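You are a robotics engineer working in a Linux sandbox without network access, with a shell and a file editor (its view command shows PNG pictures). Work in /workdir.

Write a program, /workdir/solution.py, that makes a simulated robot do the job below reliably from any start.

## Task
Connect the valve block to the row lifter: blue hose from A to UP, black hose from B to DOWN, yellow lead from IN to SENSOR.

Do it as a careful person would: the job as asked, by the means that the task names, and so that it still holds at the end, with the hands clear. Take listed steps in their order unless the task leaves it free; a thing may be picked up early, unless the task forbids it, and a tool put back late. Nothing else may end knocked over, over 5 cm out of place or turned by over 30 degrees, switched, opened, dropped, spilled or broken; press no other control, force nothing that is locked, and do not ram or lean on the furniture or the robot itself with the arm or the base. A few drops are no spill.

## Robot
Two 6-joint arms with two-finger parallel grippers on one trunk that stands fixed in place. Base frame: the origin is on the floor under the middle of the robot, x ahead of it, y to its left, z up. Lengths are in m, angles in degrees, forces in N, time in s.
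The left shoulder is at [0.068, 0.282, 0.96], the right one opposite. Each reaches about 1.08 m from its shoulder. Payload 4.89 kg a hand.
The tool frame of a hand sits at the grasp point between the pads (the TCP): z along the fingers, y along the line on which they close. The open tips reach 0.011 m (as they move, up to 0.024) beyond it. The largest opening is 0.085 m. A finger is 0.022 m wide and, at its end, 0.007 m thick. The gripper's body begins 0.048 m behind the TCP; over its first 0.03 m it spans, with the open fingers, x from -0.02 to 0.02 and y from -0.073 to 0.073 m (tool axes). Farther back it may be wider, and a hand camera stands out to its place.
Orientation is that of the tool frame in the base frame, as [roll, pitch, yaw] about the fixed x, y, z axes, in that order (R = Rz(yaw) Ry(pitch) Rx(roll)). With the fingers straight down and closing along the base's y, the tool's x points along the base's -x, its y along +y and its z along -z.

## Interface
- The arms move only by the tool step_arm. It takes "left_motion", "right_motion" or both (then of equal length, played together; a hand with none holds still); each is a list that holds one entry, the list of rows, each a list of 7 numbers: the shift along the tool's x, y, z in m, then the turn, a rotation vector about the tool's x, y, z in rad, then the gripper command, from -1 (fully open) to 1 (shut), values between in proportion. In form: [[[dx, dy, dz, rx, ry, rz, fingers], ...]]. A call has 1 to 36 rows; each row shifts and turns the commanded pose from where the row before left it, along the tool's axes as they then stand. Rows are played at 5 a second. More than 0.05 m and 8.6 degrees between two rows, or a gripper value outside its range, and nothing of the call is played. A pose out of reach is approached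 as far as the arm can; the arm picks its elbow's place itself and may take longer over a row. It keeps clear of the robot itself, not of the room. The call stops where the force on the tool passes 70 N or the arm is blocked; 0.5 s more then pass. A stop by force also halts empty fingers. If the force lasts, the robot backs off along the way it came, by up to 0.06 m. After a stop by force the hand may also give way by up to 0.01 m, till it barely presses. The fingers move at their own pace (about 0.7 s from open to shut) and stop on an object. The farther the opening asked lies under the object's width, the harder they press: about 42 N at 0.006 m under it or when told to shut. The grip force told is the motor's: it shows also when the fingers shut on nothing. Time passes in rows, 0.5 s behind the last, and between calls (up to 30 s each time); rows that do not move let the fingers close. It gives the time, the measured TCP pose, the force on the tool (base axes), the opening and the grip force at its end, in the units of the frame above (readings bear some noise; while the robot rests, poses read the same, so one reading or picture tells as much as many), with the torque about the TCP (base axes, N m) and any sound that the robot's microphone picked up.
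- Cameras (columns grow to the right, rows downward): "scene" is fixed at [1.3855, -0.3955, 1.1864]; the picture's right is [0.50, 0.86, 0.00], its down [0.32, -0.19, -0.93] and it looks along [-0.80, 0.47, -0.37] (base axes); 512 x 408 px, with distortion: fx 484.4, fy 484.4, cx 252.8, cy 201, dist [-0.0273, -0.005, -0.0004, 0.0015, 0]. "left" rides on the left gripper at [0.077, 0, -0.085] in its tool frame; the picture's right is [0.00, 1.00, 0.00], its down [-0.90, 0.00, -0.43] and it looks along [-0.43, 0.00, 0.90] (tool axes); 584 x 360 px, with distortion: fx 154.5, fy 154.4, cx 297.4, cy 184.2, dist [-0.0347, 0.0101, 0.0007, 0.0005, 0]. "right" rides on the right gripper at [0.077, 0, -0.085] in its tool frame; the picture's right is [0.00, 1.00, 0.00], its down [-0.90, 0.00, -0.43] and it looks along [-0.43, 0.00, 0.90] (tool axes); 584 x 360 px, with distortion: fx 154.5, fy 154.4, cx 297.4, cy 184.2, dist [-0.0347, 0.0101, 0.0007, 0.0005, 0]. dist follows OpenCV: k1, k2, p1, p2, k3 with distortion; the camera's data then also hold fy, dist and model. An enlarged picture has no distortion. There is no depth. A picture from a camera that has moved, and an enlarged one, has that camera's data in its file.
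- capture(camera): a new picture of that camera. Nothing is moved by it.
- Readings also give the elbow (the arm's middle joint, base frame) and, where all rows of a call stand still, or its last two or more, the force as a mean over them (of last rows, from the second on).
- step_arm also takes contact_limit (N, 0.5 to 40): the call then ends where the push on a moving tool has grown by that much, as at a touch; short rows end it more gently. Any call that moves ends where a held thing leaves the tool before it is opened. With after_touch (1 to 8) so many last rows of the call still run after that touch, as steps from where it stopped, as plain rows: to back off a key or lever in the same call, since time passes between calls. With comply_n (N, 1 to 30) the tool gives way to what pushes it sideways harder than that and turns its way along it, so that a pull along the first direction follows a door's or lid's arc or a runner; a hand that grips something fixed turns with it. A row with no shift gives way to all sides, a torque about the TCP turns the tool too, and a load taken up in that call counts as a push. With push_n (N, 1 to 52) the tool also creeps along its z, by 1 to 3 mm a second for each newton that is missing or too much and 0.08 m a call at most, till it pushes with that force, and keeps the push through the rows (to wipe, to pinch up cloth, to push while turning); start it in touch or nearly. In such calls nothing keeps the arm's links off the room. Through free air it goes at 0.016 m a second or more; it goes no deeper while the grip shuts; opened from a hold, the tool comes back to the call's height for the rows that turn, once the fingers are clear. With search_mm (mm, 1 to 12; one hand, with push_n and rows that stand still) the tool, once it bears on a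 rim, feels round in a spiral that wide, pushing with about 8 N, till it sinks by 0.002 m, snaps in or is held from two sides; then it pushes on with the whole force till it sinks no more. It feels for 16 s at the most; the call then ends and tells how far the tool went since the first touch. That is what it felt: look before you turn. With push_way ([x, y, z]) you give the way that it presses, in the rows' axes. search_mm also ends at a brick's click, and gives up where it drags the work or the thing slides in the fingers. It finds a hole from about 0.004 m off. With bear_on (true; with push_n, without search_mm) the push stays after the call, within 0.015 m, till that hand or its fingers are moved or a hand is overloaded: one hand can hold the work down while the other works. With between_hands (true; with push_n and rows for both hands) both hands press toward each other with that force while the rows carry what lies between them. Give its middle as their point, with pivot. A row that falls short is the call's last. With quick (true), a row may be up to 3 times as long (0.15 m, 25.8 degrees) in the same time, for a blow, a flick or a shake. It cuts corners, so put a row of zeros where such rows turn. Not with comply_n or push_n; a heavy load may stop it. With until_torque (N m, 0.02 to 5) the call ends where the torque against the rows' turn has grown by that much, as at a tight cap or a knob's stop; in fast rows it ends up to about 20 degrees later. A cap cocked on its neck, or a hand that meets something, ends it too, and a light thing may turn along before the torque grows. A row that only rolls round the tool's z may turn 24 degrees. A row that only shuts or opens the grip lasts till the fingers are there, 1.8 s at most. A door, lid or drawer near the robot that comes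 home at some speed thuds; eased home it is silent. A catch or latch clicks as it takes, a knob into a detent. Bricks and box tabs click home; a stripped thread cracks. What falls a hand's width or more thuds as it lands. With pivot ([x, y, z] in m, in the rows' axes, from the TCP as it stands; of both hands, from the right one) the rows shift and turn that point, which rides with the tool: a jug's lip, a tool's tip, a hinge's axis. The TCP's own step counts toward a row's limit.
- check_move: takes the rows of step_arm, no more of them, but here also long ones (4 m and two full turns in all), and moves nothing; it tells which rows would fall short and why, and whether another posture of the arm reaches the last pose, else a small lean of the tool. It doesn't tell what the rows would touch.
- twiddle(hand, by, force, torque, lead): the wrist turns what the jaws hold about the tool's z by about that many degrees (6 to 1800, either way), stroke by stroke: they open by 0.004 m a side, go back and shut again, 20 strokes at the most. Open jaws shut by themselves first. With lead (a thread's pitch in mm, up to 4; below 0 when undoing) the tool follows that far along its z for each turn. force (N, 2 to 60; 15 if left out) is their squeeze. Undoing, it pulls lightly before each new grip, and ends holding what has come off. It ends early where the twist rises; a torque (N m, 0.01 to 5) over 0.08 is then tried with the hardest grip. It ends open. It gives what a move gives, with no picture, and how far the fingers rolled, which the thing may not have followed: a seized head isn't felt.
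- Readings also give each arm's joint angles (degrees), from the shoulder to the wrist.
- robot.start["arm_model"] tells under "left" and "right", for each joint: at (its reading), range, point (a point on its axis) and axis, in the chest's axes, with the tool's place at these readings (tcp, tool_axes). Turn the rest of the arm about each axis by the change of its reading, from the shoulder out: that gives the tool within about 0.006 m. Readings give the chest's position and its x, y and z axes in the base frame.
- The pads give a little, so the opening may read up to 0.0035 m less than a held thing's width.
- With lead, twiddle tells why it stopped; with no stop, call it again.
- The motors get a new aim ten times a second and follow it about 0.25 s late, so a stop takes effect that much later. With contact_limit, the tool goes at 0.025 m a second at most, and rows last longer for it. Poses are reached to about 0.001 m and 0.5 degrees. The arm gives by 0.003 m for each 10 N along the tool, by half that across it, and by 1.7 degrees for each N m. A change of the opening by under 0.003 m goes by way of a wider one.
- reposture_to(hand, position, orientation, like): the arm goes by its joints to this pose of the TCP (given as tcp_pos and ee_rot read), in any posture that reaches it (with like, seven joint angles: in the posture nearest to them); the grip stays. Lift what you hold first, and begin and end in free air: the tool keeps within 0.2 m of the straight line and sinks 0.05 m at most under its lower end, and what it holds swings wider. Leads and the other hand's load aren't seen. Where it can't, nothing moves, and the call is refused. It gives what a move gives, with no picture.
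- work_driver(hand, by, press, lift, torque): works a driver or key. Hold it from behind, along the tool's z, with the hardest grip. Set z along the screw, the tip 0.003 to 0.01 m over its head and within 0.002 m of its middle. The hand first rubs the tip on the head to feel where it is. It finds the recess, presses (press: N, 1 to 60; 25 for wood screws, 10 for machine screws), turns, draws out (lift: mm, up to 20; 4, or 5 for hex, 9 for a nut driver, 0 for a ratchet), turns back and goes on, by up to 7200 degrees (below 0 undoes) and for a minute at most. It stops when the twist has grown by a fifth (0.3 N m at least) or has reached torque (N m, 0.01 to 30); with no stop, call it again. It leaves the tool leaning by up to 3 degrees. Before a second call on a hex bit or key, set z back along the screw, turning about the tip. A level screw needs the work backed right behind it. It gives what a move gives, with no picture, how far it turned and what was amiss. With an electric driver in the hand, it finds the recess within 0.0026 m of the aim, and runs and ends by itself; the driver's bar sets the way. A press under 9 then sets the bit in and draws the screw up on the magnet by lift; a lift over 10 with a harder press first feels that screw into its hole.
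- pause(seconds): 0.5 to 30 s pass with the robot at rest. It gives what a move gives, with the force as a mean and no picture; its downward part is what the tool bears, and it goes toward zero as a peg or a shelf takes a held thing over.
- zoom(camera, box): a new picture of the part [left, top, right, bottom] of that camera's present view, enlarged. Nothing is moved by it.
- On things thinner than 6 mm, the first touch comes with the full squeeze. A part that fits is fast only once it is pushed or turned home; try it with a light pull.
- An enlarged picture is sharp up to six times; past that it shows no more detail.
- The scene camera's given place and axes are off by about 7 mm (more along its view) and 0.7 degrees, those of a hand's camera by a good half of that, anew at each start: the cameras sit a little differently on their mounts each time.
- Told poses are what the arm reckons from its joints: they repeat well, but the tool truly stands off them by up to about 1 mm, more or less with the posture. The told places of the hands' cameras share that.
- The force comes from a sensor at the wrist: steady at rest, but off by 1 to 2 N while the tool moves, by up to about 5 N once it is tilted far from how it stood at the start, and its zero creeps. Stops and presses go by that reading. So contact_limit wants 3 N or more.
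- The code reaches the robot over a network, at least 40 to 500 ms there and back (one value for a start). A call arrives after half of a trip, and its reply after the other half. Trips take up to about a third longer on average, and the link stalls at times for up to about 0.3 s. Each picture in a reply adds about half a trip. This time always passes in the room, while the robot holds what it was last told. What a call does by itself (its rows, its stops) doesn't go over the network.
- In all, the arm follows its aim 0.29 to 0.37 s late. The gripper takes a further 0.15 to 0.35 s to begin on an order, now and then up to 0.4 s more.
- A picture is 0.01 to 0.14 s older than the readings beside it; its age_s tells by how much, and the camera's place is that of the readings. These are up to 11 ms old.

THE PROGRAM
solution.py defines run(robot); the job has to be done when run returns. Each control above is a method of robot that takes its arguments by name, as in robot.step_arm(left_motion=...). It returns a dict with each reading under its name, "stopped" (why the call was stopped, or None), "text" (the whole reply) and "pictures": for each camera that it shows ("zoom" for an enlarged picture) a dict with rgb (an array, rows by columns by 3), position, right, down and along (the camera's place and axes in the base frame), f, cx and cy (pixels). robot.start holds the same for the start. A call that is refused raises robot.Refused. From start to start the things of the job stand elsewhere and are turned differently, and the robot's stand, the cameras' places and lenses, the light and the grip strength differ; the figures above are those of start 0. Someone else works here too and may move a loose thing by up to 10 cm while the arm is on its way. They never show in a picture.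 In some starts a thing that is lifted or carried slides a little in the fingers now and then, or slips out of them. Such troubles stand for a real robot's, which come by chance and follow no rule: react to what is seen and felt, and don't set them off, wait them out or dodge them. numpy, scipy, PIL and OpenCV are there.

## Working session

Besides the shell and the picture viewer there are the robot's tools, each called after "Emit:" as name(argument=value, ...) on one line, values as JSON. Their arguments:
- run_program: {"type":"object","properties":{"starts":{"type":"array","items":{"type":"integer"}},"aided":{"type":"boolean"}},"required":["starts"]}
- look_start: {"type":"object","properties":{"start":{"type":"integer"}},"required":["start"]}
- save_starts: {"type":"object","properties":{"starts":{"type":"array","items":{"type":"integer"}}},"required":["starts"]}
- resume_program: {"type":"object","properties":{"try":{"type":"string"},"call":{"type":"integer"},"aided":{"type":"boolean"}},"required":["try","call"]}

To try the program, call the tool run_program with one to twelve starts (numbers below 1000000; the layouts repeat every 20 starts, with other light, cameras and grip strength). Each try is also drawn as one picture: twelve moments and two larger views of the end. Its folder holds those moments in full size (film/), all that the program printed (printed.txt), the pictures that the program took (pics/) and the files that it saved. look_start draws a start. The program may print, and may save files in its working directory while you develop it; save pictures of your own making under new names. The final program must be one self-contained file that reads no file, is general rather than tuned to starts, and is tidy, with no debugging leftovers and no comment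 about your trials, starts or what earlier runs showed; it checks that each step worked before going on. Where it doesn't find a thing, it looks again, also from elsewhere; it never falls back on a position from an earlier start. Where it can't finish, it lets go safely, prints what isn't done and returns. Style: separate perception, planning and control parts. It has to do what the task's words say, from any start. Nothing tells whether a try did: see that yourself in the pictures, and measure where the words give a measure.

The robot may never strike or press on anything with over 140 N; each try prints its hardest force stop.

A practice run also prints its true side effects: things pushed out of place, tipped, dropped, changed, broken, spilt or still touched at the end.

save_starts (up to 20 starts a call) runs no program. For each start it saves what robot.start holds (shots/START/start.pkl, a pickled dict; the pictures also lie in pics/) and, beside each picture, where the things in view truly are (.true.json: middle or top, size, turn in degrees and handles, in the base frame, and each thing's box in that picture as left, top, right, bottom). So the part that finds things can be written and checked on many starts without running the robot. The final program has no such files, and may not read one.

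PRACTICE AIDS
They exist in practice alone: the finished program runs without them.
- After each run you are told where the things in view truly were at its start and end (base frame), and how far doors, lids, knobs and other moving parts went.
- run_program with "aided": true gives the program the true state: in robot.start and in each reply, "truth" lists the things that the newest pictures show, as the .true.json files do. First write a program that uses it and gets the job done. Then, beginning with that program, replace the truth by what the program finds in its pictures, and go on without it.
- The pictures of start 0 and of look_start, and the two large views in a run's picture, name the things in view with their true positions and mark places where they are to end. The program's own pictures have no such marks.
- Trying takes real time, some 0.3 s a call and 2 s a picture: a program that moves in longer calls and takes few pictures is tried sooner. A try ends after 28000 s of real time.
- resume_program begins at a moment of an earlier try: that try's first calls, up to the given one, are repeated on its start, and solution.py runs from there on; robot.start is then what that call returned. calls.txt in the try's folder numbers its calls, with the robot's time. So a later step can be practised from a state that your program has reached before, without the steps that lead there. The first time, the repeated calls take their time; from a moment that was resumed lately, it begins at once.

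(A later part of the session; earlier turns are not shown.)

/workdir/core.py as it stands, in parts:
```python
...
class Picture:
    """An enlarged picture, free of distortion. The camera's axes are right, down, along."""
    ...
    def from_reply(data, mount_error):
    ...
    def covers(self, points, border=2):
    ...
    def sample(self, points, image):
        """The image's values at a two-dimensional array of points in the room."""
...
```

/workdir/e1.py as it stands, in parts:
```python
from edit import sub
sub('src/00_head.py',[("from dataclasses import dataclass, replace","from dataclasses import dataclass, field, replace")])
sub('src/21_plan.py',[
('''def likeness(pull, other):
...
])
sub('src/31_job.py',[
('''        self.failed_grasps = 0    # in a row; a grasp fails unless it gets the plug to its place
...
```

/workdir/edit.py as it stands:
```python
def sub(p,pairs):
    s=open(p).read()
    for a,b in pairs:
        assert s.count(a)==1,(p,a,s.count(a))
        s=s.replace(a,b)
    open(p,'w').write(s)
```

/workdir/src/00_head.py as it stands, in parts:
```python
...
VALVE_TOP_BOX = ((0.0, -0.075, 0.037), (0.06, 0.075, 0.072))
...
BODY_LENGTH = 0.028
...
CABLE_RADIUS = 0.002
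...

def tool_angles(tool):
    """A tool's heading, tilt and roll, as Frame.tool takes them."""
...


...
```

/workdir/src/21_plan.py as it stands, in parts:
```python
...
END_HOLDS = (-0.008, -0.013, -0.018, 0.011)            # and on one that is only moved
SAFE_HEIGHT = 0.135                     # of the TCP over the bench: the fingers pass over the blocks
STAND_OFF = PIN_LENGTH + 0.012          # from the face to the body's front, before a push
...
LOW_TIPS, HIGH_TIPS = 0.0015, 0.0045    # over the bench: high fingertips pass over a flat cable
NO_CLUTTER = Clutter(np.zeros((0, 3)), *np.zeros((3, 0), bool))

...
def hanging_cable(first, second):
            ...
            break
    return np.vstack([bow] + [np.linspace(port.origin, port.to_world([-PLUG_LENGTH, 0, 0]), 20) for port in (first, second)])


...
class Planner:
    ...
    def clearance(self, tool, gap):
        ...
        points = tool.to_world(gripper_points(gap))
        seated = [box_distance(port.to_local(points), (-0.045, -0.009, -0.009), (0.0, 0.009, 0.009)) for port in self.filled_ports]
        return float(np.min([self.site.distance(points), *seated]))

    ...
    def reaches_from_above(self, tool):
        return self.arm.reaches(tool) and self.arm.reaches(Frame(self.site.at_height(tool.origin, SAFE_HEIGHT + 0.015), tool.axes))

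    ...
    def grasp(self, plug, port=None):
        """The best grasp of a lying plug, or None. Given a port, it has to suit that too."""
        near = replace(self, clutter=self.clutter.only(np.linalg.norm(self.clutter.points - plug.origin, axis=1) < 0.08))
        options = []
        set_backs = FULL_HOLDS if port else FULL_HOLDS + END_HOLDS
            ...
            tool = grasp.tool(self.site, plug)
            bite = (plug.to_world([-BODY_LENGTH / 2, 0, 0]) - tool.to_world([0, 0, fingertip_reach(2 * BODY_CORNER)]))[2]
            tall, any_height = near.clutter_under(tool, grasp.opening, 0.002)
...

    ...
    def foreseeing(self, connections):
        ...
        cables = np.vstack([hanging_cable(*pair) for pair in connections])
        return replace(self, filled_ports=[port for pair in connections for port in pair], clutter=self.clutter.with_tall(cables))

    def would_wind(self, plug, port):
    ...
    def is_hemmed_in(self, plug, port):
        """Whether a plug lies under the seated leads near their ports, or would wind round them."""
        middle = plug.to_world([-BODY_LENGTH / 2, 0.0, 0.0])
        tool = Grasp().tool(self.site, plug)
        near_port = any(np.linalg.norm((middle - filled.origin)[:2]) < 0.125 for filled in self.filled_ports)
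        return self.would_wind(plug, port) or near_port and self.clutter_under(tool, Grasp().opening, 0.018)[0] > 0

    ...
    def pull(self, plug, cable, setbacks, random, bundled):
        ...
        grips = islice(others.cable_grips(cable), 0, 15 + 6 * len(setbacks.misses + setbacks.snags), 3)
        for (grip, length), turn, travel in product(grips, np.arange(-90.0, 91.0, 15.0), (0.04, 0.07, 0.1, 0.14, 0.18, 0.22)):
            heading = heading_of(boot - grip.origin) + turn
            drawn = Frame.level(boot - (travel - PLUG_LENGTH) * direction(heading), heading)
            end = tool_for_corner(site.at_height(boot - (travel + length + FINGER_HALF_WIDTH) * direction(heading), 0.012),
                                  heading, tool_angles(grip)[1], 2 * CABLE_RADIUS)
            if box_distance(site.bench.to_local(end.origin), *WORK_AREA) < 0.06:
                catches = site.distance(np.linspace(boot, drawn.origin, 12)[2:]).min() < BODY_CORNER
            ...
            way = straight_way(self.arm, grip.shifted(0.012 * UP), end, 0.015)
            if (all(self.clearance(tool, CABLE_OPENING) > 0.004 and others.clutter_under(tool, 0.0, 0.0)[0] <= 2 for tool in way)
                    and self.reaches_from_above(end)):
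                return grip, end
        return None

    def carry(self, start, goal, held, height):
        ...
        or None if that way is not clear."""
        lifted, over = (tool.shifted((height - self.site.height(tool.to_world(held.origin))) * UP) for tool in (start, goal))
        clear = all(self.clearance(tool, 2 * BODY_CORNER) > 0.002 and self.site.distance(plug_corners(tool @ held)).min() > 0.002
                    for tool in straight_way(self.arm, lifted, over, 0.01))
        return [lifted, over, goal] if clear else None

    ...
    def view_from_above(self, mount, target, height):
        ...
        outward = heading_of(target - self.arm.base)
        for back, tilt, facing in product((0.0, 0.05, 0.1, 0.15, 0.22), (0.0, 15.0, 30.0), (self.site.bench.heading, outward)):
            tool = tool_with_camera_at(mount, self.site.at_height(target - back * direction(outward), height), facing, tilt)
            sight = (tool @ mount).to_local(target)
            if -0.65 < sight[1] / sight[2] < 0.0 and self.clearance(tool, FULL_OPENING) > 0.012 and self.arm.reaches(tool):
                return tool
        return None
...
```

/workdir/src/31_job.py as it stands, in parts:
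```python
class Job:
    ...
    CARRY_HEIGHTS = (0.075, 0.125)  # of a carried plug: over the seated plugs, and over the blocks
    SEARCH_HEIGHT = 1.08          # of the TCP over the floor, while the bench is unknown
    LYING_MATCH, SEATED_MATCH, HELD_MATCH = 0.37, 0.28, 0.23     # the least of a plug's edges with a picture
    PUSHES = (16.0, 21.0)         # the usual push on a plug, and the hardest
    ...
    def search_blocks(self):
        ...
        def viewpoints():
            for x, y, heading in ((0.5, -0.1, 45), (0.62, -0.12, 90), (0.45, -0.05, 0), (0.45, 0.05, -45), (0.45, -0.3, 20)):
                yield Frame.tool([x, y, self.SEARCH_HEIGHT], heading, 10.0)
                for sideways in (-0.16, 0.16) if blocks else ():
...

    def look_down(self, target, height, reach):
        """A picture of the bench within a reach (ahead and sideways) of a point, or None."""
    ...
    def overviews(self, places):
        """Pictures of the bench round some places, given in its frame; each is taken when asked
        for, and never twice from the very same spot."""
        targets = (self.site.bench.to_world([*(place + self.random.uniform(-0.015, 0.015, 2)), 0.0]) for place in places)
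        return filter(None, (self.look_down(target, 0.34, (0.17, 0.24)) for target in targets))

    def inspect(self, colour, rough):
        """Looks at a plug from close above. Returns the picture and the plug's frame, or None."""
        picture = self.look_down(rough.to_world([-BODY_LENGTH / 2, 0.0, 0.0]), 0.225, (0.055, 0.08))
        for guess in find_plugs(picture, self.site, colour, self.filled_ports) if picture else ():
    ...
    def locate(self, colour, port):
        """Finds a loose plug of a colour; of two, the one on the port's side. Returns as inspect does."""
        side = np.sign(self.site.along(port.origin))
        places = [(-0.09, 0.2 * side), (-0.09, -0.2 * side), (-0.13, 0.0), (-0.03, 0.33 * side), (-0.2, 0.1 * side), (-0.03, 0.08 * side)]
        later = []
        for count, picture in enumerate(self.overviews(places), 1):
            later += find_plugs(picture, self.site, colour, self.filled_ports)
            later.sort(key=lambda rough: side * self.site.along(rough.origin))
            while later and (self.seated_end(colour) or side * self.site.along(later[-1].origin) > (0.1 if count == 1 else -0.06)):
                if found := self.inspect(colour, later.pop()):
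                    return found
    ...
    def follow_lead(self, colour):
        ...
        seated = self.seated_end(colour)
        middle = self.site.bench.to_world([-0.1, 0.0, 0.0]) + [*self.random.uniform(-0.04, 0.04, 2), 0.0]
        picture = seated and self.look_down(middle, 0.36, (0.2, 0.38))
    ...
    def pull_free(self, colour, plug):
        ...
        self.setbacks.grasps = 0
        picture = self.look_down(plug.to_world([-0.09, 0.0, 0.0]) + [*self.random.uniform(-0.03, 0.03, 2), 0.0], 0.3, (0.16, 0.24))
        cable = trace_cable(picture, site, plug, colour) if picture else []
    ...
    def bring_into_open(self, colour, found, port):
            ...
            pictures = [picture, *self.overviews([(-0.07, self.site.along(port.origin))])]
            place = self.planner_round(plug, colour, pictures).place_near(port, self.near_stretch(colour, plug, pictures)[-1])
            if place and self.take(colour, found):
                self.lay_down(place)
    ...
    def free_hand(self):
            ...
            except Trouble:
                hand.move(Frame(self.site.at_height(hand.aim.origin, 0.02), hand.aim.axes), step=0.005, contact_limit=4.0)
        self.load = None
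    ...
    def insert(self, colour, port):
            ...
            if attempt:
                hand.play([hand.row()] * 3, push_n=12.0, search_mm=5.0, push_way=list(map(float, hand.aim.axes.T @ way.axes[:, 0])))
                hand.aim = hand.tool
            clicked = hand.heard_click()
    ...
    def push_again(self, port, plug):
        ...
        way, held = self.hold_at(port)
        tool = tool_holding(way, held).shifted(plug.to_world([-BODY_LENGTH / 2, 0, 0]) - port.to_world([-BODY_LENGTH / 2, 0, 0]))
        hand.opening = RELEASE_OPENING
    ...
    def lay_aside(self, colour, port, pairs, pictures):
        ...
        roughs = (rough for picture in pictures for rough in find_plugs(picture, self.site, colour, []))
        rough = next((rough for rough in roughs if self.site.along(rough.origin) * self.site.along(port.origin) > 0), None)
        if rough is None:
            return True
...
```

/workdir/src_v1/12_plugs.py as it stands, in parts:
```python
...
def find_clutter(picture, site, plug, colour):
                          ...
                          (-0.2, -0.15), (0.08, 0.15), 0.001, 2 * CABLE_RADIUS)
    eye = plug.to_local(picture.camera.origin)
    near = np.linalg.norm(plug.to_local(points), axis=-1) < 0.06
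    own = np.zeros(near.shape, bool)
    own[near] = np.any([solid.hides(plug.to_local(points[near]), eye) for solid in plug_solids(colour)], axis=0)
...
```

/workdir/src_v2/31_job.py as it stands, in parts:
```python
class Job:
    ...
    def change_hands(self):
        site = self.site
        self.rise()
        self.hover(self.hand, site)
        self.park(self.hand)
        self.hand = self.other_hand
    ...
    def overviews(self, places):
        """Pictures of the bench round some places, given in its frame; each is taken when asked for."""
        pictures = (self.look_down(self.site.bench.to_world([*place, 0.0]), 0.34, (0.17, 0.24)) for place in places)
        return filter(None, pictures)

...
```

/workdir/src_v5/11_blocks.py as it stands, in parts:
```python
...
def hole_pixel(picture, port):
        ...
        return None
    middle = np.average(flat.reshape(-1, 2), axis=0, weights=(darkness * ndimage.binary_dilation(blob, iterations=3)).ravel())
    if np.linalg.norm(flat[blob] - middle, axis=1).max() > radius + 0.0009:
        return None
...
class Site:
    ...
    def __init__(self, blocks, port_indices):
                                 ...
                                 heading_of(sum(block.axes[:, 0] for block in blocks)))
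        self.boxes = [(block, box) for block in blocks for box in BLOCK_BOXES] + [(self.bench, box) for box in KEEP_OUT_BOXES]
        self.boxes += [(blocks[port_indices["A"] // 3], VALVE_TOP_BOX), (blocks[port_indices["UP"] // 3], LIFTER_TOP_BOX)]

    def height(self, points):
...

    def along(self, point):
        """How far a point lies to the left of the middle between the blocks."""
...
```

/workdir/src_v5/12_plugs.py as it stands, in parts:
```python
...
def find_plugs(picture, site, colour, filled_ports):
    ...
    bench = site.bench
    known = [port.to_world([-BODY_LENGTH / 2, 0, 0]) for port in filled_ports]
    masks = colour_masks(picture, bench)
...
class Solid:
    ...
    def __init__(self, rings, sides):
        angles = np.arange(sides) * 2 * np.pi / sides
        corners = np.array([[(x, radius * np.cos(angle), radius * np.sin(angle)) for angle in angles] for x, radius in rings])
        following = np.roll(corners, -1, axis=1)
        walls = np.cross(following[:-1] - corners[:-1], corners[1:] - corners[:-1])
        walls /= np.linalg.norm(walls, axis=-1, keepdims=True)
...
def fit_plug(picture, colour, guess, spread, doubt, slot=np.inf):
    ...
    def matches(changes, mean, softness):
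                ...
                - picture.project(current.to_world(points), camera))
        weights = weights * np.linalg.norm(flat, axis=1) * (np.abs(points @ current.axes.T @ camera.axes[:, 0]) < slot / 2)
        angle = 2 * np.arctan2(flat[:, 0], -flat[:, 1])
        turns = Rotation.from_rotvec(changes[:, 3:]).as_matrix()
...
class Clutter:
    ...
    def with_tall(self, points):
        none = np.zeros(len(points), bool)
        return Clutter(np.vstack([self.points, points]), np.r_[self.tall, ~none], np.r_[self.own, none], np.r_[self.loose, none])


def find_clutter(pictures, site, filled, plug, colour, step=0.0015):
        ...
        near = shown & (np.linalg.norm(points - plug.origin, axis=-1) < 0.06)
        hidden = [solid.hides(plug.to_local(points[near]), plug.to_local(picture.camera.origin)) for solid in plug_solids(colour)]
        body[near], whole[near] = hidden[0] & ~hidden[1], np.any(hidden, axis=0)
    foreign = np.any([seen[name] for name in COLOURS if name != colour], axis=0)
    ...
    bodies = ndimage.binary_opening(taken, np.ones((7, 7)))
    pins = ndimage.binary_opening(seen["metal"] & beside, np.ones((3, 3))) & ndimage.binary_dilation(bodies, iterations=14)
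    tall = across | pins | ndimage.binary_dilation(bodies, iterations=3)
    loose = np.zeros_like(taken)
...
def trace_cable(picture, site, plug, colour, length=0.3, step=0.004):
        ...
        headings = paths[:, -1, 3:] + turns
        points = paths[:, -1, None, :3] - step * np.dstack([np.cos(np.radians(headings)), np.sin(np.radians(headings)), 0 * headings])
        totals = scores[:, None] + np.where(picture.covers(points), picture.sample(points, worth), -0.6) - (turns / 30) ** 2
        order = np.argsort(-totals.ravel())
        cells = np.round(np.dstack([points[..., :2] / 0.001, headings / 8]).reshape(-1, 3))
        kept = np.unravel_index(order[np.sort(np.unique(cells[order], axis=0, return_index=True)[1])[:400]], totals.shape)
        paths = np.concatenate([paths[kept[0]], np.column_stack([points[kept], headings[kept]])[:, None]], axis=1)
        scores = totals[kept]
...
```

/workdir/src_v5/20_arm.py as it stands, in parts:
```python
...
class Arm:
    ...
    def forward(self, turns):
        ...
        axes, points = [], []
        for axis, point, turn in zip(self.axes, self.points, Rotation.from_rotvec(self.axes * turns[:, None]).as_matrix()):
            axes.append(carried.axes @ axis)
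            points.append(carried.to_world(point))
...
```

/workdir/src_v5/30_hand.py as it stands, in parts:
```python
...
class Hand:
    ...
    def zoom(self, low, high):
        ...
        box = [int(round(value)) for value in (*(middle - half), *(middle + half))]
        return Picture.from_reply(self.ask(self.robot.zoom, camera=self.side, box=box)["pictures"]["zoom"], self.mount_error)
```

```bash
cd /workdir && cat > e2.py <<'EOF'
from edit import sub
sub('src/00_head.py',[
('''def tool_angles(tool):''','''def body_middle(plug):
    """The middle of the body of a plug with a given frame; a seated plug has its port's."""
    return plug.to_world([-BODY_LENGTH / 2, 0.0, 0.0])


def tool_angles(tool):'''),
])
sub('src/11_blocks.py',[
('''    middle = np.average(flat.reshape(-1, 2), axis=0, weights=(darkness * ndimage.binary_dilation(blob, iterations=3)).ravel())
''','''    weights = darkness * ndimage.binary_dilation(blob, iterations=3)
    middle = np.average(flat.reshape(-1, 2), axis=0, weights=weights.ravel())
'''),
('''        self.boxes = [(block, box) for block in blocks for box in BLOCK_BOXES] + [(self.bench, box) for box in KEEP_OUT_BOXES]
        self.boxes += [(blocks[port_indices["A"] // 3], VALVE_TOP_BOX), (blocks[port_indices["UP"] // 3], LIFTER_TOP_BOX)]
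''','''        valve, lifter = (blocks[port_indices[name] // 3] for name in ("A", "UP"))
        self.boxes = [*product(blocks, BLOCK_BOXES), *product([self.bench], KEEP_OUT_BOXES),
                      (valve, VALVE_TOP_BOX), (lifter, LIFTER_TOP_BOX)]
'''),
('''    def along(self, point):''','''    def frame_at_height(self, frame, height):
        return Frame(self.at_height(frame.origin, height), frame.axes)

    def along(self, point):'''),
])
sub('src/12_plugs.py',[
('''    known = [port.to_world([-BODY_LENGTH / 2, 0, 0]) for port in filled_ports]''','''    known = [body_middle(port) for port in filled_ports]'''),
('''        corners = np.array([[(x, radius * np.cos(angle), radius * np.sin(angle)) for angle in angles] for x, radius in rings])
''','''        corners = np.array([[(x, radius * np.cos(angle), radius * np.sin(angle)) for angle in angles]
                            for x, radius in rings])
'''),
('''        weights = weights * np.linalg.norm(flat, axis=1) * (np.abs(points @ current.axes.T @ camera.axes[:, 0]) < slot / 2)
''','''        in_slot = np.abs(points @ current.axes.T @ camera.axes[:, 0]) < slot / 2
        weights = weights * np.linalg.norm(flat, axis=1) * in_slot
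'''),
('''        return Clutter(np.vstack([self.points, points]), np.r_[self.tall, ~none], np.r_[self.own, none], np.r_[self.loose, none])
''','''        return Clutter(np.vstack([self.points, points]),
                       np.r_[self.tall, ~none], np.r_[self.own, none], np.r_[self.loose, none])
'''),
('''        hidden = [solid.hides(plug.to_local(points[near]), plug.to_local(picture.camera.origin)) for solid in plug_solids(colour)]
''','''        eye = plug.to_local(picture.camera.origin)
        hidden = [solid.hides(plug.to_local(points[near]), eye) for solid in plug_solids(colour)]
'''),
('''    pins = ndimage.binary_opening(seen["metal"] & beside, np.ones((3, 3))) & ndimage.binary_dilation(bodies, iterations=14)
''','''    metal = ndimage.binary_opening(seen["metal"] & beside, np.ones((3, 3)))
    pins = metal & ndimage.binary_dilation(bodies, iterations=14)
'''),
('''        points = paths[:, -1, None, :3] - step * np.dstack([np.cos(np.radians(headings)), np.sin(np.radians(headings)), 0 * headings])
        totals = scores[:, None] + np.where(picture.covers(points), picture.sample(points, worth), -0.6) - (turns / 30) ** 2
''','''        angles = np.radians(headings)
        points = paths[:, -1, None, :3] - step * np.dstack([np.cos(angles), np.sin(angles), np.zeros_like(angles)])
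        gains = np.where(picture.covers(points), picture.sample(points, worth), -0.6)
        totals = scores[:, None] + gains - (turns / 30) ** 2
'''),
('''        kept = np.unravel_index(order[np.sort(np.unique(cells[order], axis=0, return_index=True)[1])[:400]], totals.shape)
''','''        best_of_cells = order[np.sort(np.unique(cells[order], axis=0, return_index=True)[1])]
        kept = np.unravel_index(best_of_cells[:400], totals.shape)
'''),
])
sub('src/20_arm.py',[
('''        for axis, point, turn in zip(self.axes, self.points, Rotation.from_rotvec(self.axes * turns[:, None]).as_matrix()):
''','''        rotations = Rotation.from_rotvec(self.axes * turns[:, None]).as_matrix()
        for axis, point, turn in zip(self.axes, self.points, rotations):
'''),
])
sub('src/21_plan.py',[
('''    return np.vstack([bow] + [np.linspace(port.origin, port.to_world([-PLUG_LENGTH, 0, 0]), 20) for port in (first, second)])
''','''    plugs = [np.linspace(port.origin, port.to_world([-PLUG_LENGTH, 0, 0]), 20) for port in (first, second)]
    return np.vstack([bow, *plugs])
'''),
('''        seated = [box_distance(port.to_local(points), (-0.045, -0.009, -0.009), (0.0, 0.009, 0.009)) for port in self.filled_ports]
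''','''        seated = [box_distance(port.to_local(points), *SEATED_PLUG_BOX) for port in self.filled_ports]
'''),
('''NO_CLUTTER =''','''SEATED_PLUG_BOX = ((-0.045, -0.009, -0.009), (0.0, 0.009, 0.009))      # in its port's frame
NO_CLUTTER ='''),
('''self.arm.reaches(Frame(self.site.at_height(tool.origin, SAFE_HEIGHT + 0.015), tool.axes))''','''self.arm.reaches(self.site.frame_at_height(tool, SAFE_HEIGHT + 0.015))'''),
('''        near = replace(self, clutter=self.clutter.only(np.linalg.norm(self.clutter.points - plug.origin, axis=1) < 0.08))
''','''        distances = np.linalg.norm(self.clutter.points - plug.origin, axis=1)
        near = replace(self, clutter=self.clutter.only(distances < 0.08))
'''),
('''bite = (plug.to_world([-BODY_LENGTH / 2, 0, 0]) - tool''','''bite = (body_middle(plug) - tool'''),
('''        return replace(self, filled_ports=[port for pair in connections for port in pair], clutter=self.clutter.with_tall(cables))
''','''        ports = [port for pair in connections for port in pair]
        return replace(self, filled_ports=ports, clutter=self.clutter.with_tall(cables))
'''),
('''        middle = plug.to_world([-BODY_LENGTH / 2, 0.0, 0.0])
        tool = Grasp().tool(self.site, plug)
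''','''        middle = body_middle(plug)
        tool = Grasp().tool(self.site, plug)
'''),
('''        for (grip, length), turn, travel in product(grips, np.arange(-90.0, 91.0, 15.0), (0.04, 0.07, 0.1, 0.14, 0.18, 0.22)):
''','''        for (grip, length), turn, travel in product(grips, PULL_TURNS, PULL_LENGTHS):
'''),
('''SAFE_HEIGHT = 0.135 ''','''PULL_TURNS = np.arange(-90.0, 91.0, 15.0)              # of a pull at a cable, from the cable's line
PULL_LENGTHS = (0.04, 0.07, 0.1, 0.14, 0.18, 0.22)     # how far its plug is drawn
SAFE_HEIGHT = 0.135 '''),
('''            end = tool_for_corner(site.at_height(boot - (travel + length + FINGER_HALF_WIDTH) * direction(heading), 0.012),
                                  heading, tool_angles(grip)[1], 2 * CABLE_RADIUS)
''','''            corner = site.at_height(boot - (travel + length + FINGER_HALF_WIDTH) * direction(heading), 0.012)
            end = tool_for_corner(corner, heading, tool_angles(grip)[1], 2 * CABLE_RADIUS)
'''),
('''            if (all(self.clearance(tool, CABLE_OPENING) > 0.004 and others.clutter_under(tool, 0.0, 0.0)[0] <= 2 for tool in way)
                    and self.reaches_from_above(end)):
''','''            clear = all(self.clearance(tool, CABLE_OPENING) > 0.004 and others.clutter_under(tool, 0.0, 0.0)[0] <= 2
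                        for tool in way)
            if clear and self.reaches_from_above(end):
'''),
('''        lifted, over = (tool.shifted((height - self.site.height(tool.to_world(held.origin))) * UP) for tool in (start, goal))
        clear = all(self.clearance(tool, 2 * BODY_CORNER) > 0.002 and self.site.distance(plug_corners(tool @ held)).min() > 0.002
''','''        site = self.site
        lifted, over = (tool.shifted((height - site.height(tool.to_world(held.origin))) * UP) for tool in (start, goal))
        clear = all(min(self.clearance(tool, 2 * BODY_CORNER), site.distance(plug_corners(tool @ held)).min()) > 0.002
'''),
('''        for back, tilt, facing in product((0.0, 0.05, 0.1, 0.15, 0.22), (0.0, 15.0, 30.0), (self.site.bench.heading, outward)):
            tool = tool_with_camera_at(mount, self.site.at_height(target - back * direction(outward), height), facing, tilt)
            sight = (tool @ mount).to_local(target)
            if -0.65 < sight[1] / sight[2] < 0.0 and self.clearance(tool, FULL_OPENING) > 0.012 and self.arm.reaches(tool):
''','''        facings = (self.site.bench.heading, outward)
        for back, tilt, facing in product((0.0, 0.05, 0.1, 0.15, 0.22), (0.0, 15.0, 30.0), facings):
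            eye = self.site.at_height(target - back * direction(outward), height)
            tool = tool_with_camera_at(mount, eye, facing, tilt)
            sight = (tool @ mount).to_local(target)
            in_view = -0.65 < sight[1] / sight[2] < 0.0
            if in_view and self.clearance(tool, FULL_OPENING) > 0.012 and self.arm.reaches(tool):
'''),
])
sub('src/30_hand.py',[
('''        return Picture.from_reply(self.ask(self.robot.zoom, camera=self.side, box=box)["pictures"]["zoom"], self.mount_error)
''','''        reply = self.ask(self.robot.zoom, camera=self.side, box=box)
        return Picture.from_reply(reply["pictures"]["zoom"], self.mount_error)
'''),
])
sub('src/31_job.py',[
('''    LYING_MATCH, SEATED''','''    SEARCH_VIEWS = ((0.5, -0.1, 45), (0.62, -0.12, 90), (0.45, -0.05, 0), (0.45, 0.05, -45), (0.45, -0.3, 20))
    LYING_MATCH, SEATED'''),
('''    SEARCH_HEIGHT = 1.08          # of the TCP over the floor, while the bench is unknown
''','''    SEARCH_HEIGHT = 1.08          # of the TCP over the floor, while the bench is unknown; with these x, y and headings:
'''),
('''in ((0.5, -0.1, 45), (0.62, -0.12, 90), (0.45, -0.05, 0), (0.45, 0.05, -45), (0.45, -0.3, 20)):
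                yield''','''in self.SEARCH_VIEWS:
                yield'''),
('''    def look_down(self, target, height, reach):''','''    def jitter(self, size):
        """A small level shift, so that no look is repeated from the very same spot."""
        return np.array([*self.random.uniform(-size, size, 2), 0.0])

    def look_down(self, target, height, reach):'''),
('''        """Pictures of the bench round some places, given in its frame; each is taken when asked
        for, and never twice from the very same spot."""
        targets = (self.site.bench.to_world([*(place + self.random.uniform(-0.015, 0.015, 2)), 0.0]) for place in places)
''','''        """Pictures of the bench round some places, given in its frame; each is taken when asked for."""
        targets = (self.site.bench.to_world([*place, 0.0] + self.jitter(0.015)) for place in places)
'''),
("self.look_down(rough.to_world([-BODY_LENGTH / 2, 0.0, 0.0]), 0.225","self.look_down(body_middle(rough), 0.225"),
('''        places = [(-0.09, 0.2 * side), (-0.09, -0.2 * side), (-0.13, 0.0), (-0.03, 0.33 * side), (-0.2, 0.1 * side), (-0.03, 0.08 * side)]
''','''        places = np.array([(-0.09, 0.2), (-0.09, -0.2), (-0.13, 0.0), (-0.03, 0.33), (-0.2, 0.1), (-0.03, 0.08)])
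'''),
('''enumerate(self.overviews(places), 1):''','''enumerate(self.overviews(places * [1, side]), 1):'''),
('''            while later and (self.seated_end(colour) or side * self.site.along(later[-1].origin) > (0.1 if count == 1 else -0.06)):
''','''            far_enough = -np.inf if self.seated_end(colour) else 0.1 if count == 1 else -0.06
            while later and side * self.site.along(later[-1].origin) > far_enough:
'''),
("+ [*self.random.uniform(-0.04, 0.04, 2), 0.0]","+ self.jitter(0.04)"),
("+ [*self.random.uniform(-0.03, 0.03, 2), 0.0]","+ self.jitter(0.03)"),
('''            place = self.planner_round(plug, colour, pictures).place_near(port, self.near_stretch(colour, plug, pictures)[-1])
''','''            cable = self.near_stretch(colour, plug, pictures)
            place = self.planner_round(plug, colour, pictures).place_near(port, cable[-1])
'''),
("hand.move(Frame(self.site.at_height(hand.aim.origin, 0.02), hand.aim.axes), step","hand.move(self.site.frame_at_height(hand.aim, 0.02), step"),
('''                hand.play([hand.row()] * 3, push_n=12.0, search_mm=5.0, push_way=list(map(float, hand.aim.axes.T @ way.axes[:, 0])))
''','''                push_way = (hand.aim.axes.T @ way.axes[:, 0]).tolist()
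                hand.play([hand.row()] * 3, push_n=12.0, search_mm=5.0, push_way=push_way)
'''),
("shifted(plug.to_world([-BODY_LENGTH / 2, 0, 0]) - port.to_world([-BODY_LENGTH / 2, 0, 0]))","shifted(body_middle(plug) - body_middle(port))"),
('''        rough = next((rough for rough in roughs if self.site.along(rough.origin) * self.site.along(port.origin) > 0), None)
''','''        side = np.sign(self.site.along(port.origin))
        rough = next((rough for rough in roughs if side * self.site.along(rough.origin) > 0), None)
'''),
])
EOF
python3 e2.py; awk 'length>120 {print FILENAME":"FNR":"$0}' src/*.py; grep -n "BODY_LENGTH / 2" src/*.py; cat d_log.py; ./build.sh d_log.py
```

```text
src/00_head.py:136:    return plug.to_world([-BODY_LENGTH / 2, 0.0, 0.0])

# ---- development wrapper ----
import pickle, os, time, traceback, json, sys
_LOG=[]; _PICS=[]; _FITS=[]; _STATE={}
def _log(*a): _LOG.append(' '.join(str(x) for x in a))
def _fmt(f): return f"{np.round(f.origin*1000,1).tolist()} {np.round(Rotation.from_matrix(f.axes).as_euler('xyz',degrees=True),1).tolist()}"
def _bf(f):
    job=_STATE.get('job')
    try: b=job.site.bench.inverse()@f
    except Exception: return _fmt(f)
    return f"B({b.origin[0]*1000:.0f},{b.origin[1]*1000:.0f},{b.origin[2]*1000:.1f} h{b.heading:.0f})"
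def _pid(p):
    if not hasattr(p,'_i'):
        p._i=len(_PICS); _PICS.append((cv2.imencode('.png',p.rgb.astype('u1'))[1],p.told.origin,p.told.axes,p.focal,p.centre,p.mount_error))
    return p._i
_fit=fit_plug
def fit_plug(picture,colour,guess,*a,**k):
    m,f=_fit(picture,colour,guess,*a,**k)
    fr=sys._getframe(1); who=fr.f_code.co_name
    if who.startswith('<'): who=fr.f_back.f_code.co_name
    _FITS.append((who,colour,_pid(picture),m,[(x.origin,x.axes) for x in (ROOM,guess,f)]))
    _log(f'   fit {who} {colour} pic{_pid(picture)} m={m:.2f}',_bf(f),'| vs guess',_fmt(guess.inverse()@f)); return m,f
_zoom=Hand.zoom
def _z(self,lo,hi):
    p=_zoom(self,lo,hi); _pid(p); return p
Hand.zoom=_z
_play=Hand.play
_CALLS=[0]
def _p(self,rows,**o):
    ok=_play(self,rows,**o); r=self.reply
    ex=[l for l in r['text'].split('\n') if l.startswith(('heard','the '))]
    job=_STATE.get('job')
    try:
        b=job.site.bench; pos=np.round(b.to_local(self.tool.origin)*1000,1).tolist(); F=np.round(self.force@b.axes,1).tolist(); hd=b.heading
    except Exception: pos=r[self.side+'_tcp_pos']; F=self.force.tolist(); hd=0
    h,t,ro=tool_angles(self.tool)
    _log(f"  t={r['t']} {self.side[0]} n={len(rows)} {[k[:4] for k in o]} {pos} h={wrap(h-hd):.1f} t={t:.1f}{f' roll={ro:.0f}' if abs(ro)>3 else ''} F={F} gap={self.gap}",f'miss={self.distance_to(self.aim)*1000:.1f}',(r['stopped'] or '')[:170],ex or '')
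    return ok
Hand.play=_p
def _wrap(name):
    f=globals()[name]
    def g(*a,**k):
        r=f(*a,**k)
        if name=='find_plugs': _log('   find',a[2],'pic',_pid(a[0]),[_bf(x) for x in r])
        elif name=='trace_cable': _log('   trace pic',_pid(a[0]),len(r)); _STATE.setdefault('traces',[]).append((_pid(a[0]),[x.origin for x in r]))
        elif name=='adjust_blocks_and_mount': _log('   adjust',len(a[0]),np.round(r[0]*1000,1),[_fmt(b) for b in r[1]],round(r[2]*1000,2))
        return r
    globals()[name]=g
for _n in ('find_plugs','trace_cable','adjust_blocks_and_mount'): _wrap(_n)
def _wrapp(name):
    f=getattr(Planner,name)
    def g(self,*a,**k):
        t=time.process_time(); r=f(self,*a,**k)
        s=_bf(r) if isinstance(r,Frame) else [_bf(x) for x in r] if isinstance(r,(tuple,list)) else r
        _log('   plan',name,s,f'{time.process_time()-t:.1f}s'); return r
    setattr(Planner,name,g)
for _n in ('grasp','pull','place_near','is_hemmed_in'): _wrapp(_n)
def _wrapm(name):
    f=getattr(Job,name)
    def g(self,*a,**k):
        _STATE['job']=self
        _log(name.upper(),[x for x in a if isinstance(x,(str,bool))])
        try:
            r=f(self,*a,**k)
            if name in('push_home','plug_in','insert'): _log('  ->',name,r)
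            if name=='see_in_port': _log('  -> depth',r and np.round(a[1].to_local(r.origin)*1000,1))
            if name=='see_held': _log('  -> held',_fmt(r))
            return r
        except Trouble as t:
            _log('!!',name,t); raise
    setattr(Job,name,g)
for _n in ('survey','make_room','plug_in','pick_up','pull_free','carry','insert','let_go','lay_down','change_hands','push_again','visit_port','free_hand','push_home','see_in_port','see_held','check_all','locate','follow_lead'):
    if hasattr(Job,_n): _wrapm(_n)
_run=run
def run(robot):
    t0=time.time()
    try: _run(robot)
    except BaseException:
        _log(traceback.format_exc()); raise
    finally:
        job=_STATE.get('job')
        open('log.txt','w').write('\n'.join(_LOG)+f'\nreal {time.time()-t0:.0f} from {time.strftime("%H:%M:%S",time.gmtime(t0))} cpu {time.process_time():.0f} rss {__import__("resource").getrusage(0).ru_maxrss//1024}\n')
        pickle.dump(dict(pics=_PICS,fits=_FITS,traces=_STATE.get('traces'),
            sites={k:([(b.origin,b.heading) for b in s.blocks],s.port_indices) for k,s in {'right':job.site}.items() if s}),open('log.pkl','wb'))
```

```bash
cd /workdir && python3 - <<'EOF'
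from edit import sub
sub('src/31_job.py',[("to_world([*place, 0.0] + self.jitter(0.015))","to_world(self.jitter(0.015) + [*place, 0.0])")])
EOF
./build.sh d_log.py && python3 -c "import core"
```

```text
(no output)
```

Emit:
run_program(starts=[140,142,147,149,152,155,157,129,132,146])

```text
start 140: the program ran to its end; ended at 679 s after 373 calls; force stops 0; side effects: none; picture: runs/021_start140/film.png
truly, at the start (base frame, m): blue air hose middle [0.767, 0.051, 0.722]; blue hose plug middle [0.533, 0.103, 0.727], turned 53.0 degrees; blue hose plug middle [1.004, 0.078, 0.727], turned -59.0 degrees; black air hose middle [0.712, -0.031, 0.723]; black hose plug middle [0.476, 0.017, 0.727], turned 57.0 degrees; black hose plug middle [0.95, 0.004, 0.727], turned -58.0 degrees; yellow sensor lead middle [0.627, -0.01, 0.722]; yellow lead plug middle [0.403, -0.026, 0.727], turned 57.0 degrees; yellow lead plug middle [0.857, 0.058, 0.727], turned -59.0 degrees; hook-up chart middle [0.651, 0.364, 0.853], turned 12.0 degrees
truly, at the end (base frame, m): blue air hose middle [0.671, 0.059, 0.735]; blue hose plug middle [0.485, 0.136, 0.758], turned 0.0 degrees; blue hose plug middle [0.855, 0.136, 0.758], turned 0.0 degrees; black air hose middle [0.67, 0.024, 0.734]; black hose plug middle [0.535, 0.136, 0.758], turned 0.0 degrees; black hose plug middle [0.805, 0.136, 0.758], turned 0.0 degrees; yellow sensor lead middle [0.735, 0.04, 0.739]; yellow lead plug middle [0.585, 0.136, 0.758], turned 0.0 degrees; yellow lead plug middle [0.905, 0.136, 0.758], turned 0.0 degrees
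The yellow plug for IN: the fingers hold no cable: they stand 0.0 mm apart
All six plugs are home.

start 142: the program ran to its end; ended at 641 s after 317 calls; force stops 0; side effects: none; picture: runs/021_start142/film.png
truly, at the start (base frame, m): blue air hose middle [0.771, -0.108, 0.722]; blue hose plug middle [0.629, 0.084, 0.727], turned 12.0 degrees; blue hose plug middle [0.969, -0.243, 0.727], turned -100.0 degrees; black air hose middle [0.619, 0.074, 0.723]; black hose plug middle [0.51, 0.289, 0.727], turned 4.0 degrees; black hose plug middle [0.798, -0.084, 0.727], turned -108.0 degrees; yellow sensor lead middle [0.643, -0.032, 0.723]; yellow lead plug middle [0.489, 0.151, 0.727], turned 16.0 degrees; yellow lead plug middle [0.848, -0.156, 0.728], turned -97.0 degrees; hook-up chart middle [0.875, 0.272, 0.853], turned -48.0 degrees
truly, at the end (base frame, m): blue air hose middle [0.657, -0.008, 0.735]; blue hose plug middle [0.581, 0.177, 0.758], turned -45.0 degrees; blue hose plug middle [0.842, -0.084, 0.758], turned -45.0 degrees; black air hose middle [0.622, -0.018, 0.738]; black hose plug middle [0.616, 0.142, 0.758], turned -45.0 degrees; black hose plug middle [0.807, -0.049, 0.758], turned 135.0 degrees; yellow sensor lead middle [0.692, -0.077, 0.737]; yellow lead plug middle [0.651, 0.107, 0.758], turned -45.0 degrees; yellow lead plug middle [0.877, -0.12, 0.758], turned -45.0 degrees
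All six plugs are home.

start 147: the program ran to its end; ended at 593 s after 323 calls; force stops 0; side effects: none; picture: runs/021_start147/film.png
truly, at the start (base frame, m): blue air hose middle [0.549, -0.089, 0.722]; blue hose plug middle [0.43, 0.119, 0.727], turned 5.0 degrees; blue hose plug middle [0.729, -0.246, 0.727], turned -107.0 degrees; black air hose middle [0.628, -0.07, 0.723]; black hose plug middle [0.512, 0.127, 0.728], turned -6.0 degrees; black hose plug middle [0.828, -0.203, 0.727], turned -104.0 degrees; yellow sensor lead middle [0.581, 0.012, 0.722]; yellow lead plug middle [0.44, 0.203, 0.727], turned 10.0 degrees; yellow lead plug middle [0.777, -0.129, 0.727], turned -104.0 degrees; hook-up chart middle [0.9, 0.266, 0.853], turned -53.0 degrees
truly, at the end (base frame, m): blue air hose middle [0.654, -0.008, 0.735]; blue hose plug middle [0.581, 0.177, 0.758], turned -45.0 degrees; blue hose plug middle [0.842, -0.084, 0.758], turned -45.0 degrees; black air hose middle [0.642, -0.033, 0.734]; black hose plug middle [0.616, 0.142, 0.758], turned -45.0 degrees; black hose plug middle [0.807, -0.049, 0.758], turned -45.0 degrees; yellow sensor lead middle [0.702, -0.069, 0.737]; yellow lead plug middle [0.651, 0.107, 0.758], turned -45.0 degrees; yellow lead plug middle [0.877, -0.12, 0.758], turned -45.0 degrees
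All six plugs are home.

start 149: the program ran to its end; ended at 965 s after 474 calls; force stops 0; side effects: none; picture: runs/021_start149/film.png
truly, at the start (base frame, m): blue air hose middle [0.568, -0.032, 0.723]; blue hose plug middle [0.412, 0.149, 0.727], turned 16.0 degrees; blue hose plug middle [0.775, -0.153, 0.728], turned -96.0 degrees; black air hose middle [0.728, -0.111, 0.726]; black hose plug middle [0.571, 0.074, 0.727], turned 18.0 degrees; black hose plug middle [0.938, -0.222, 0.727], turned -95.0 degrees; yellow sensor lead middle [0.645, -0.059, 0.722]; yellow lead plug middle [0.502, 0.133, 0.727], turned 12.0 degrees; yellow lead plug middle [0.842, -0.194, 0.727], turned -100.0 degrees; hook-up chart middle [0.806, 0.264, 0.853], turned -32.0 degrees
truly, at the end (base frame, m): blue air hose middle [0.621, -0.046, 0.739]; blue hose plug middle [0.545, 0.142, 0.758], turned -45.0 degrees; blue hose plug middle [0.807, -0.12, 0.758], turned -46.0 degrees; black air hose middle [0.629, -0.079, 0.735]; black hose plug middle [0.581, 0.107, 0.758], turned -45.0 degrees; black hose plug middle [0.771, -0.084, 0.758], turned -45.0 degrees; yellow sensor lead middle [0.673, -0.107, 0.744]; yellow lead plug middle [0.616, 0.071, 0.757], turned -44.0 degrees; yellow lead plug middle [0.842, -0.155, 0.759], turned 5.0 degrees
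The blue plug for UP: the blue plug is no longer where it was seen
The blue plug for UP: the blue plug is no longer where it was seen
The blue plug for UP: the fingers hold no plug: they stand 3.6 mm apart
All six plugs are home.

start 152: the program ran to its end; ended at 710 s after 400 calls; force stops 0; side effects: none; picture: runs/021_start152/film.png
truly, at the start (base frame, m): blue air hose middle [0.686, -0.104, 0.723]; blue hose plug middle [0.588, 0.115, 0.727], turned 1.0 degrees; blue hose plug middle [0.847, -0.271, 0.727], turned -103.0 degrees; black air hose middle [0.637, -0.077, 0.722]; black hose plug middle [0.496, 0.123, 0.727], turned 26.0 degrees; black hose plug middle [0.817, -0.206, 0.727], turned -84.0 degrees; yellow sensor lead middle [0.568, -0.035, 0.724]; yellow lead plug middle [0.389, 0.128, 0.727], turned 29.0 degrees; yellow lead plug middle [0.787, -0.12, 0.728], turned -82.0 degrees; hook-up chart middle [0.872, 0.231, 0.853], turned -35.0 degrees; new cartridge middle [1.081, -0.326, 0.768], turned -45.0 degrees
truly, at the end (base frame, m): blue air hose middle [0.654, -0.009, 0.736]; blue hose plug middle [0.581, 0.177, 0.758], turned -45.0 degrees; blue hose plug middle [0.842, -0.084, 0.758], turned -45.0 degrees; black air hose middle [0.632, -0.033, 0.736]; black hose plug middle [0.616, 0.142, 0.758], turned -45.0 degrees; black hose plug middle [0.807, -0.049, 0.758], turned -45.0 degrees; yellow sensor lead middle [0.703, -0.07, 0.736]; yellow lead plug middle [0.651, 0.106, 0.759], turned -45.0 degrees; yellow lead plug middle [0.878, -0.12, 0.758], turned -45.0 degrees
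Laying the black plug for DOWN aside: the fingers hold no plug: they stand 0.0 mm apart
Laying the black plug for DOWN aside: the fingers hold no plug: they stand 0.0 mm apart
The black plug for DOWN: the fingers hold no plug: they stand 0.0 mm apart
All six plugs are home.

start 155: the program ran to its end; ended at 1022 s after 472 calls; force stops 0; side effects: none; picture: runs/021_start155/film.png
truly, at the start (base frame, m): blue air hose middle [0.544, -0.107, 0.722]; blue hose plug middle [0.41, 0.092, 0.727], turned 9.0 degrees; blue hose plug middle [0.735, -0.251, 0.727], turned -103.0 degrees; black air hose middle [0.723, -0.087, 0.722]; black hose plug middle [0.585, 0.109, 0.727], turned 11.0 degrees; black hose plug middle [0.917, -0.226, 0.727], turned -101.0 degrees; yellow sensor lead middle [0.557, 0.016, 0.722]; yellow lead plug middle [0.434, 0.221, 0.727], turned 7.0 degrees; yellow lead plug middle [0.741, -0.137, 0.727], turned -105.0 degrees; hook-up chart middle [0.839, 0.228, 0.853], turned -57.0 degrees
truly, at the end (base frame, m): blue air hose middle [0.657, -0.018, 0.737]; blue hose plug middle [0.581, 0.177, 0.758], turned -45.0 degrees; blue hose plug middle [0.842, -0.084, 0.758], turned -45.0 degrees; black air hose middle [0.644, -0.038, 0.734]; black hose plug middle [0.616, 0.142, 0.758], turned -45.0 degrees; black hose plug middle [0.807, -0.049, 0.758], turned -45.0 degrees; yellow sensor lead middle [0.686, -0.06, 0.738]; yellow lead plug middle [0.651, 0.107, 0.758], turned -45.0 degrees; yellow lead plug middle [0.877, -0.12, 0.758], turned -45.0 degrees
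The blue plug in UP needs another push
The blue plug in A needs another push
All six plugs are home.

start 157: the program ran to its end; ended at 708 s after 362 calls; force stops 0; side effects: none; picture: runs/021_start157/film.png
truly, at the start (base frame, m): blue air hose middle [0.52, -0.052, 0.722]; blue hose plug middle [0.389, 0.149, 0.727], turned 9.0 degrees; blue hose plug middle [0.709, -0.198, 0.727], turned -103.0 degrees; black air hose middle [0.646, -0.075, 0.722]; black hose plug middle [0.487, 0.104, 0.727], turned 17.0 degrees; black hose plug middle [0.854, -0.192, 0.727], turned -95.0 degrees; yellow sensor lead middle [0.615, 0.009, 0.722]; yellow lead plug middle [0.46, 0.189, 0.727], turned 12.0 degrees; yellow lead plug middle [0.799, -0.14, 0.727], turned -100.0 degrees; hook-up chart middle [0.876, 0.199, 0.853], turned -36.0 degrees
truly, at the end (base frame, m): blue air hose middle [0.621, 0.027, 0.735]; blue hose plug middle [0.545, 0.213, 0.758], turned -45.0 degrees; blue hose plug middle [0.807, -0.049, 0.758], turned -45.0 degrees; black air hose middle [0.596, 0.003, 0.736]; black hose plug middle [0.581, 0.177, 0.758], turned -45.0 degrees; black hose plug middle [0.771, -0.014, 0.758], turned -45.0 degrees; yellow sensor lead middle [0.677, -0.039, 0.734]; yellow lead plug middle [0.616, 0.142, 0.758], turned -45.0 degrees; yellow lead plug middle [0.842, -0.084, 0.758], turned -45.0 degrees
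All six plugs are home.

start 129: the program ran to its end; ended at 840 s after 482 calls; force stops 0; side effects: none; picture: runs/021_start129/film.png
truly, at the start (base frame, m): blue air hose middle [0.568, -0.032, 0.723]; blue hose plug middle [0.412, 0.149, 0.727], turned 16.0 degrees; blue hose plug middle [0.775, -0.153, 0.728], turned -96.0 degrees; black air hose middle [0.728, -0.111, 0.726]; black hose plug middle [0.571, 0.074, 0.727], turned 18.0 degrees; black hose plug middle [0.938, -0.222, 0.727], turned -95.0 degrees; yellow sensor lead middle [0.645, -0.059, 0.722]; yellow lead plug middle [0.502, 0.133, 0.727], turned 12.0 degrees; yellow lead plug middle [0.842, -0.194, 0.727], turned -100.0 degrees; hook-up chart middle [0.806, 0.264, 0.853], turned -32.0 degrees
truly, at the end (base frame, m): blue air hose middle [0.622, -0.043, 0.735]; blue hose plug middle [0.545, 0.142, 0.758], turned -45.0 degrees; blue hose plug middle [0.807, -0.12, 0.758], turned -45.0 degrees; black air hose middle [0.602, -0.073, 0.735]; black hose plug middle [0.581, 0.107, 0.758], turned -45.0 degrees; black hose plug middle [0.771, -0.084, 0.758], turned -46.0 degrees; yellow sensor lead middle [0.652, -0.096, 0.739]; yellow lead plug middle [0.616, 0.071, 0.758], turned -45.0 degrees; yellow lead plug middle [0.842, -0.155, 0.758], turned -45.0 degrees
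Laying the yellow plug for SENSOR aside: the fingers hold no plug: they stand 0.0 mm apart
Laying the yellow plug for SENSOR aside: the fingers hold no plug: they stand 0.0 mm apart
The yellow plug for IN: the fingers hold no plug: they stand 2.9 mm apart
The black plug in B needs another push
All six plugs are home.

start 132: the program ran to its end; ended at 605 s after 337 calls; force stops 0; side effects: none; picture: runs/021_start132/film.png
truly, at the start (base frame, m): blue air hose middle [0.686, -0.104, 0.723]; blue hose plug middle [0.588, 0.115, 0.727], turned 1.0 degrees; blue hose plug middle [0.847, -0.271, 0.727], turned -103.0 degrees; black air hose middle [0.637, -0.077, 0.722]; black hose plug middle [0.496, 0.123, 0.727], turned 26.0 degrees; black hose plug middle [0.817, -0.206, 0.727], turned -84.0 degrees; yellow sensor lead middle [0.568, -0.035, 0.724]; yellow lead plug middle [0.389, 0.128, 0.727], turned 29.0 degrees; yellow lead plug middle [0.787, -0.12, 0.728], turned -82.0 degrees; hook-up chart middle [0.872, 0.231, 0.853], turned -35.0 degrees
truly, at the end (base frame, m): blue air hose middle [0.653, -0.011, 0.741]; blue hose plug middle [0.581, 0.177, 0.758], turned -45.0 degrees; blue hose plug middle [0.842, -0.084, 0.758], turned -45.0 degrees; black air hose middle [0.654, -0.039, 0.735]; black hose plug middle [0.616, 0.142, 0.758], turned -45.0 degrees; black hose plug middle [0.807, -0.049, 0.758], turned -45.0 degrees; yellow sensor lead middle [0.7, -0.079, 0.734]; yellow lead plug middle [0.651, 0.107, 0.758], turned -45.0 degrees; yellow lead plug middle [0.878, -0.12, 0.758], turned -45.0 degrees
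Laying the black plug for DOWN aside: the fingers hold no plug: they stand 0.0 mm apart
All six plugs are home.

start 146: the program ran to its end; ended at 499 s after 267 calls; force stops 0; side effects: none; picture: runs/021_start146/film.png
truly, at the start (base frame, m): blue air hose middle [0.55, -0.107, 0.722]; blue hose plug middle [0.42, 0.094, 0.727], turned 9.0 degrees; blue hose plug middle [0.739, -0.254, 0.727], turned -103.0 degrees; black air hose middle [0.602, -0.052, 0.722]; black hose plug middle [0.465, 0.144, 0.727], turned 10.0 degrees; black hose plug middle [0.795, -0.193, 0.727], turned -102.0 degrees; yellow sensor lead middle [0.661, -0.015, 0.722]; yellow lead plug middle [0.515, 0.175, 0.727], turned 13.0 degrees; yellow lead plug middle [0.861, -0.146, 0.727], turned -99.0 degrees; hook-up chart middle [0.865, 0.332, 0.853], turned -53.0 degrees
truly, at the end (base frame, m): blue air hose middle [0.619, 0.026, 0.738]; blue hose plug middle [0.545, 0.213, 0.758], turned -45.0 degrees; blue hose plug middle [0.807, -0.049, 0.758], turned -45.0 degrees; black air hose middle [0.596, 0.003, 0.736]; black hose plug middle [0.581, 0.177, 0.758], turned -45.0 degrees; black hose plug middle [0.771, -0.014, 0.758], turned -45.0 degrees; yellow sensor lead middle [0.674, -0.045, 0.734]; yellow lead plug middle [0.616, 0.142, 0.758], turned -45.0 degrees; yellow lead plug middle [0.842, -0.085, 0.759], turned -45.0 degrees
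All six plugs are home.
```

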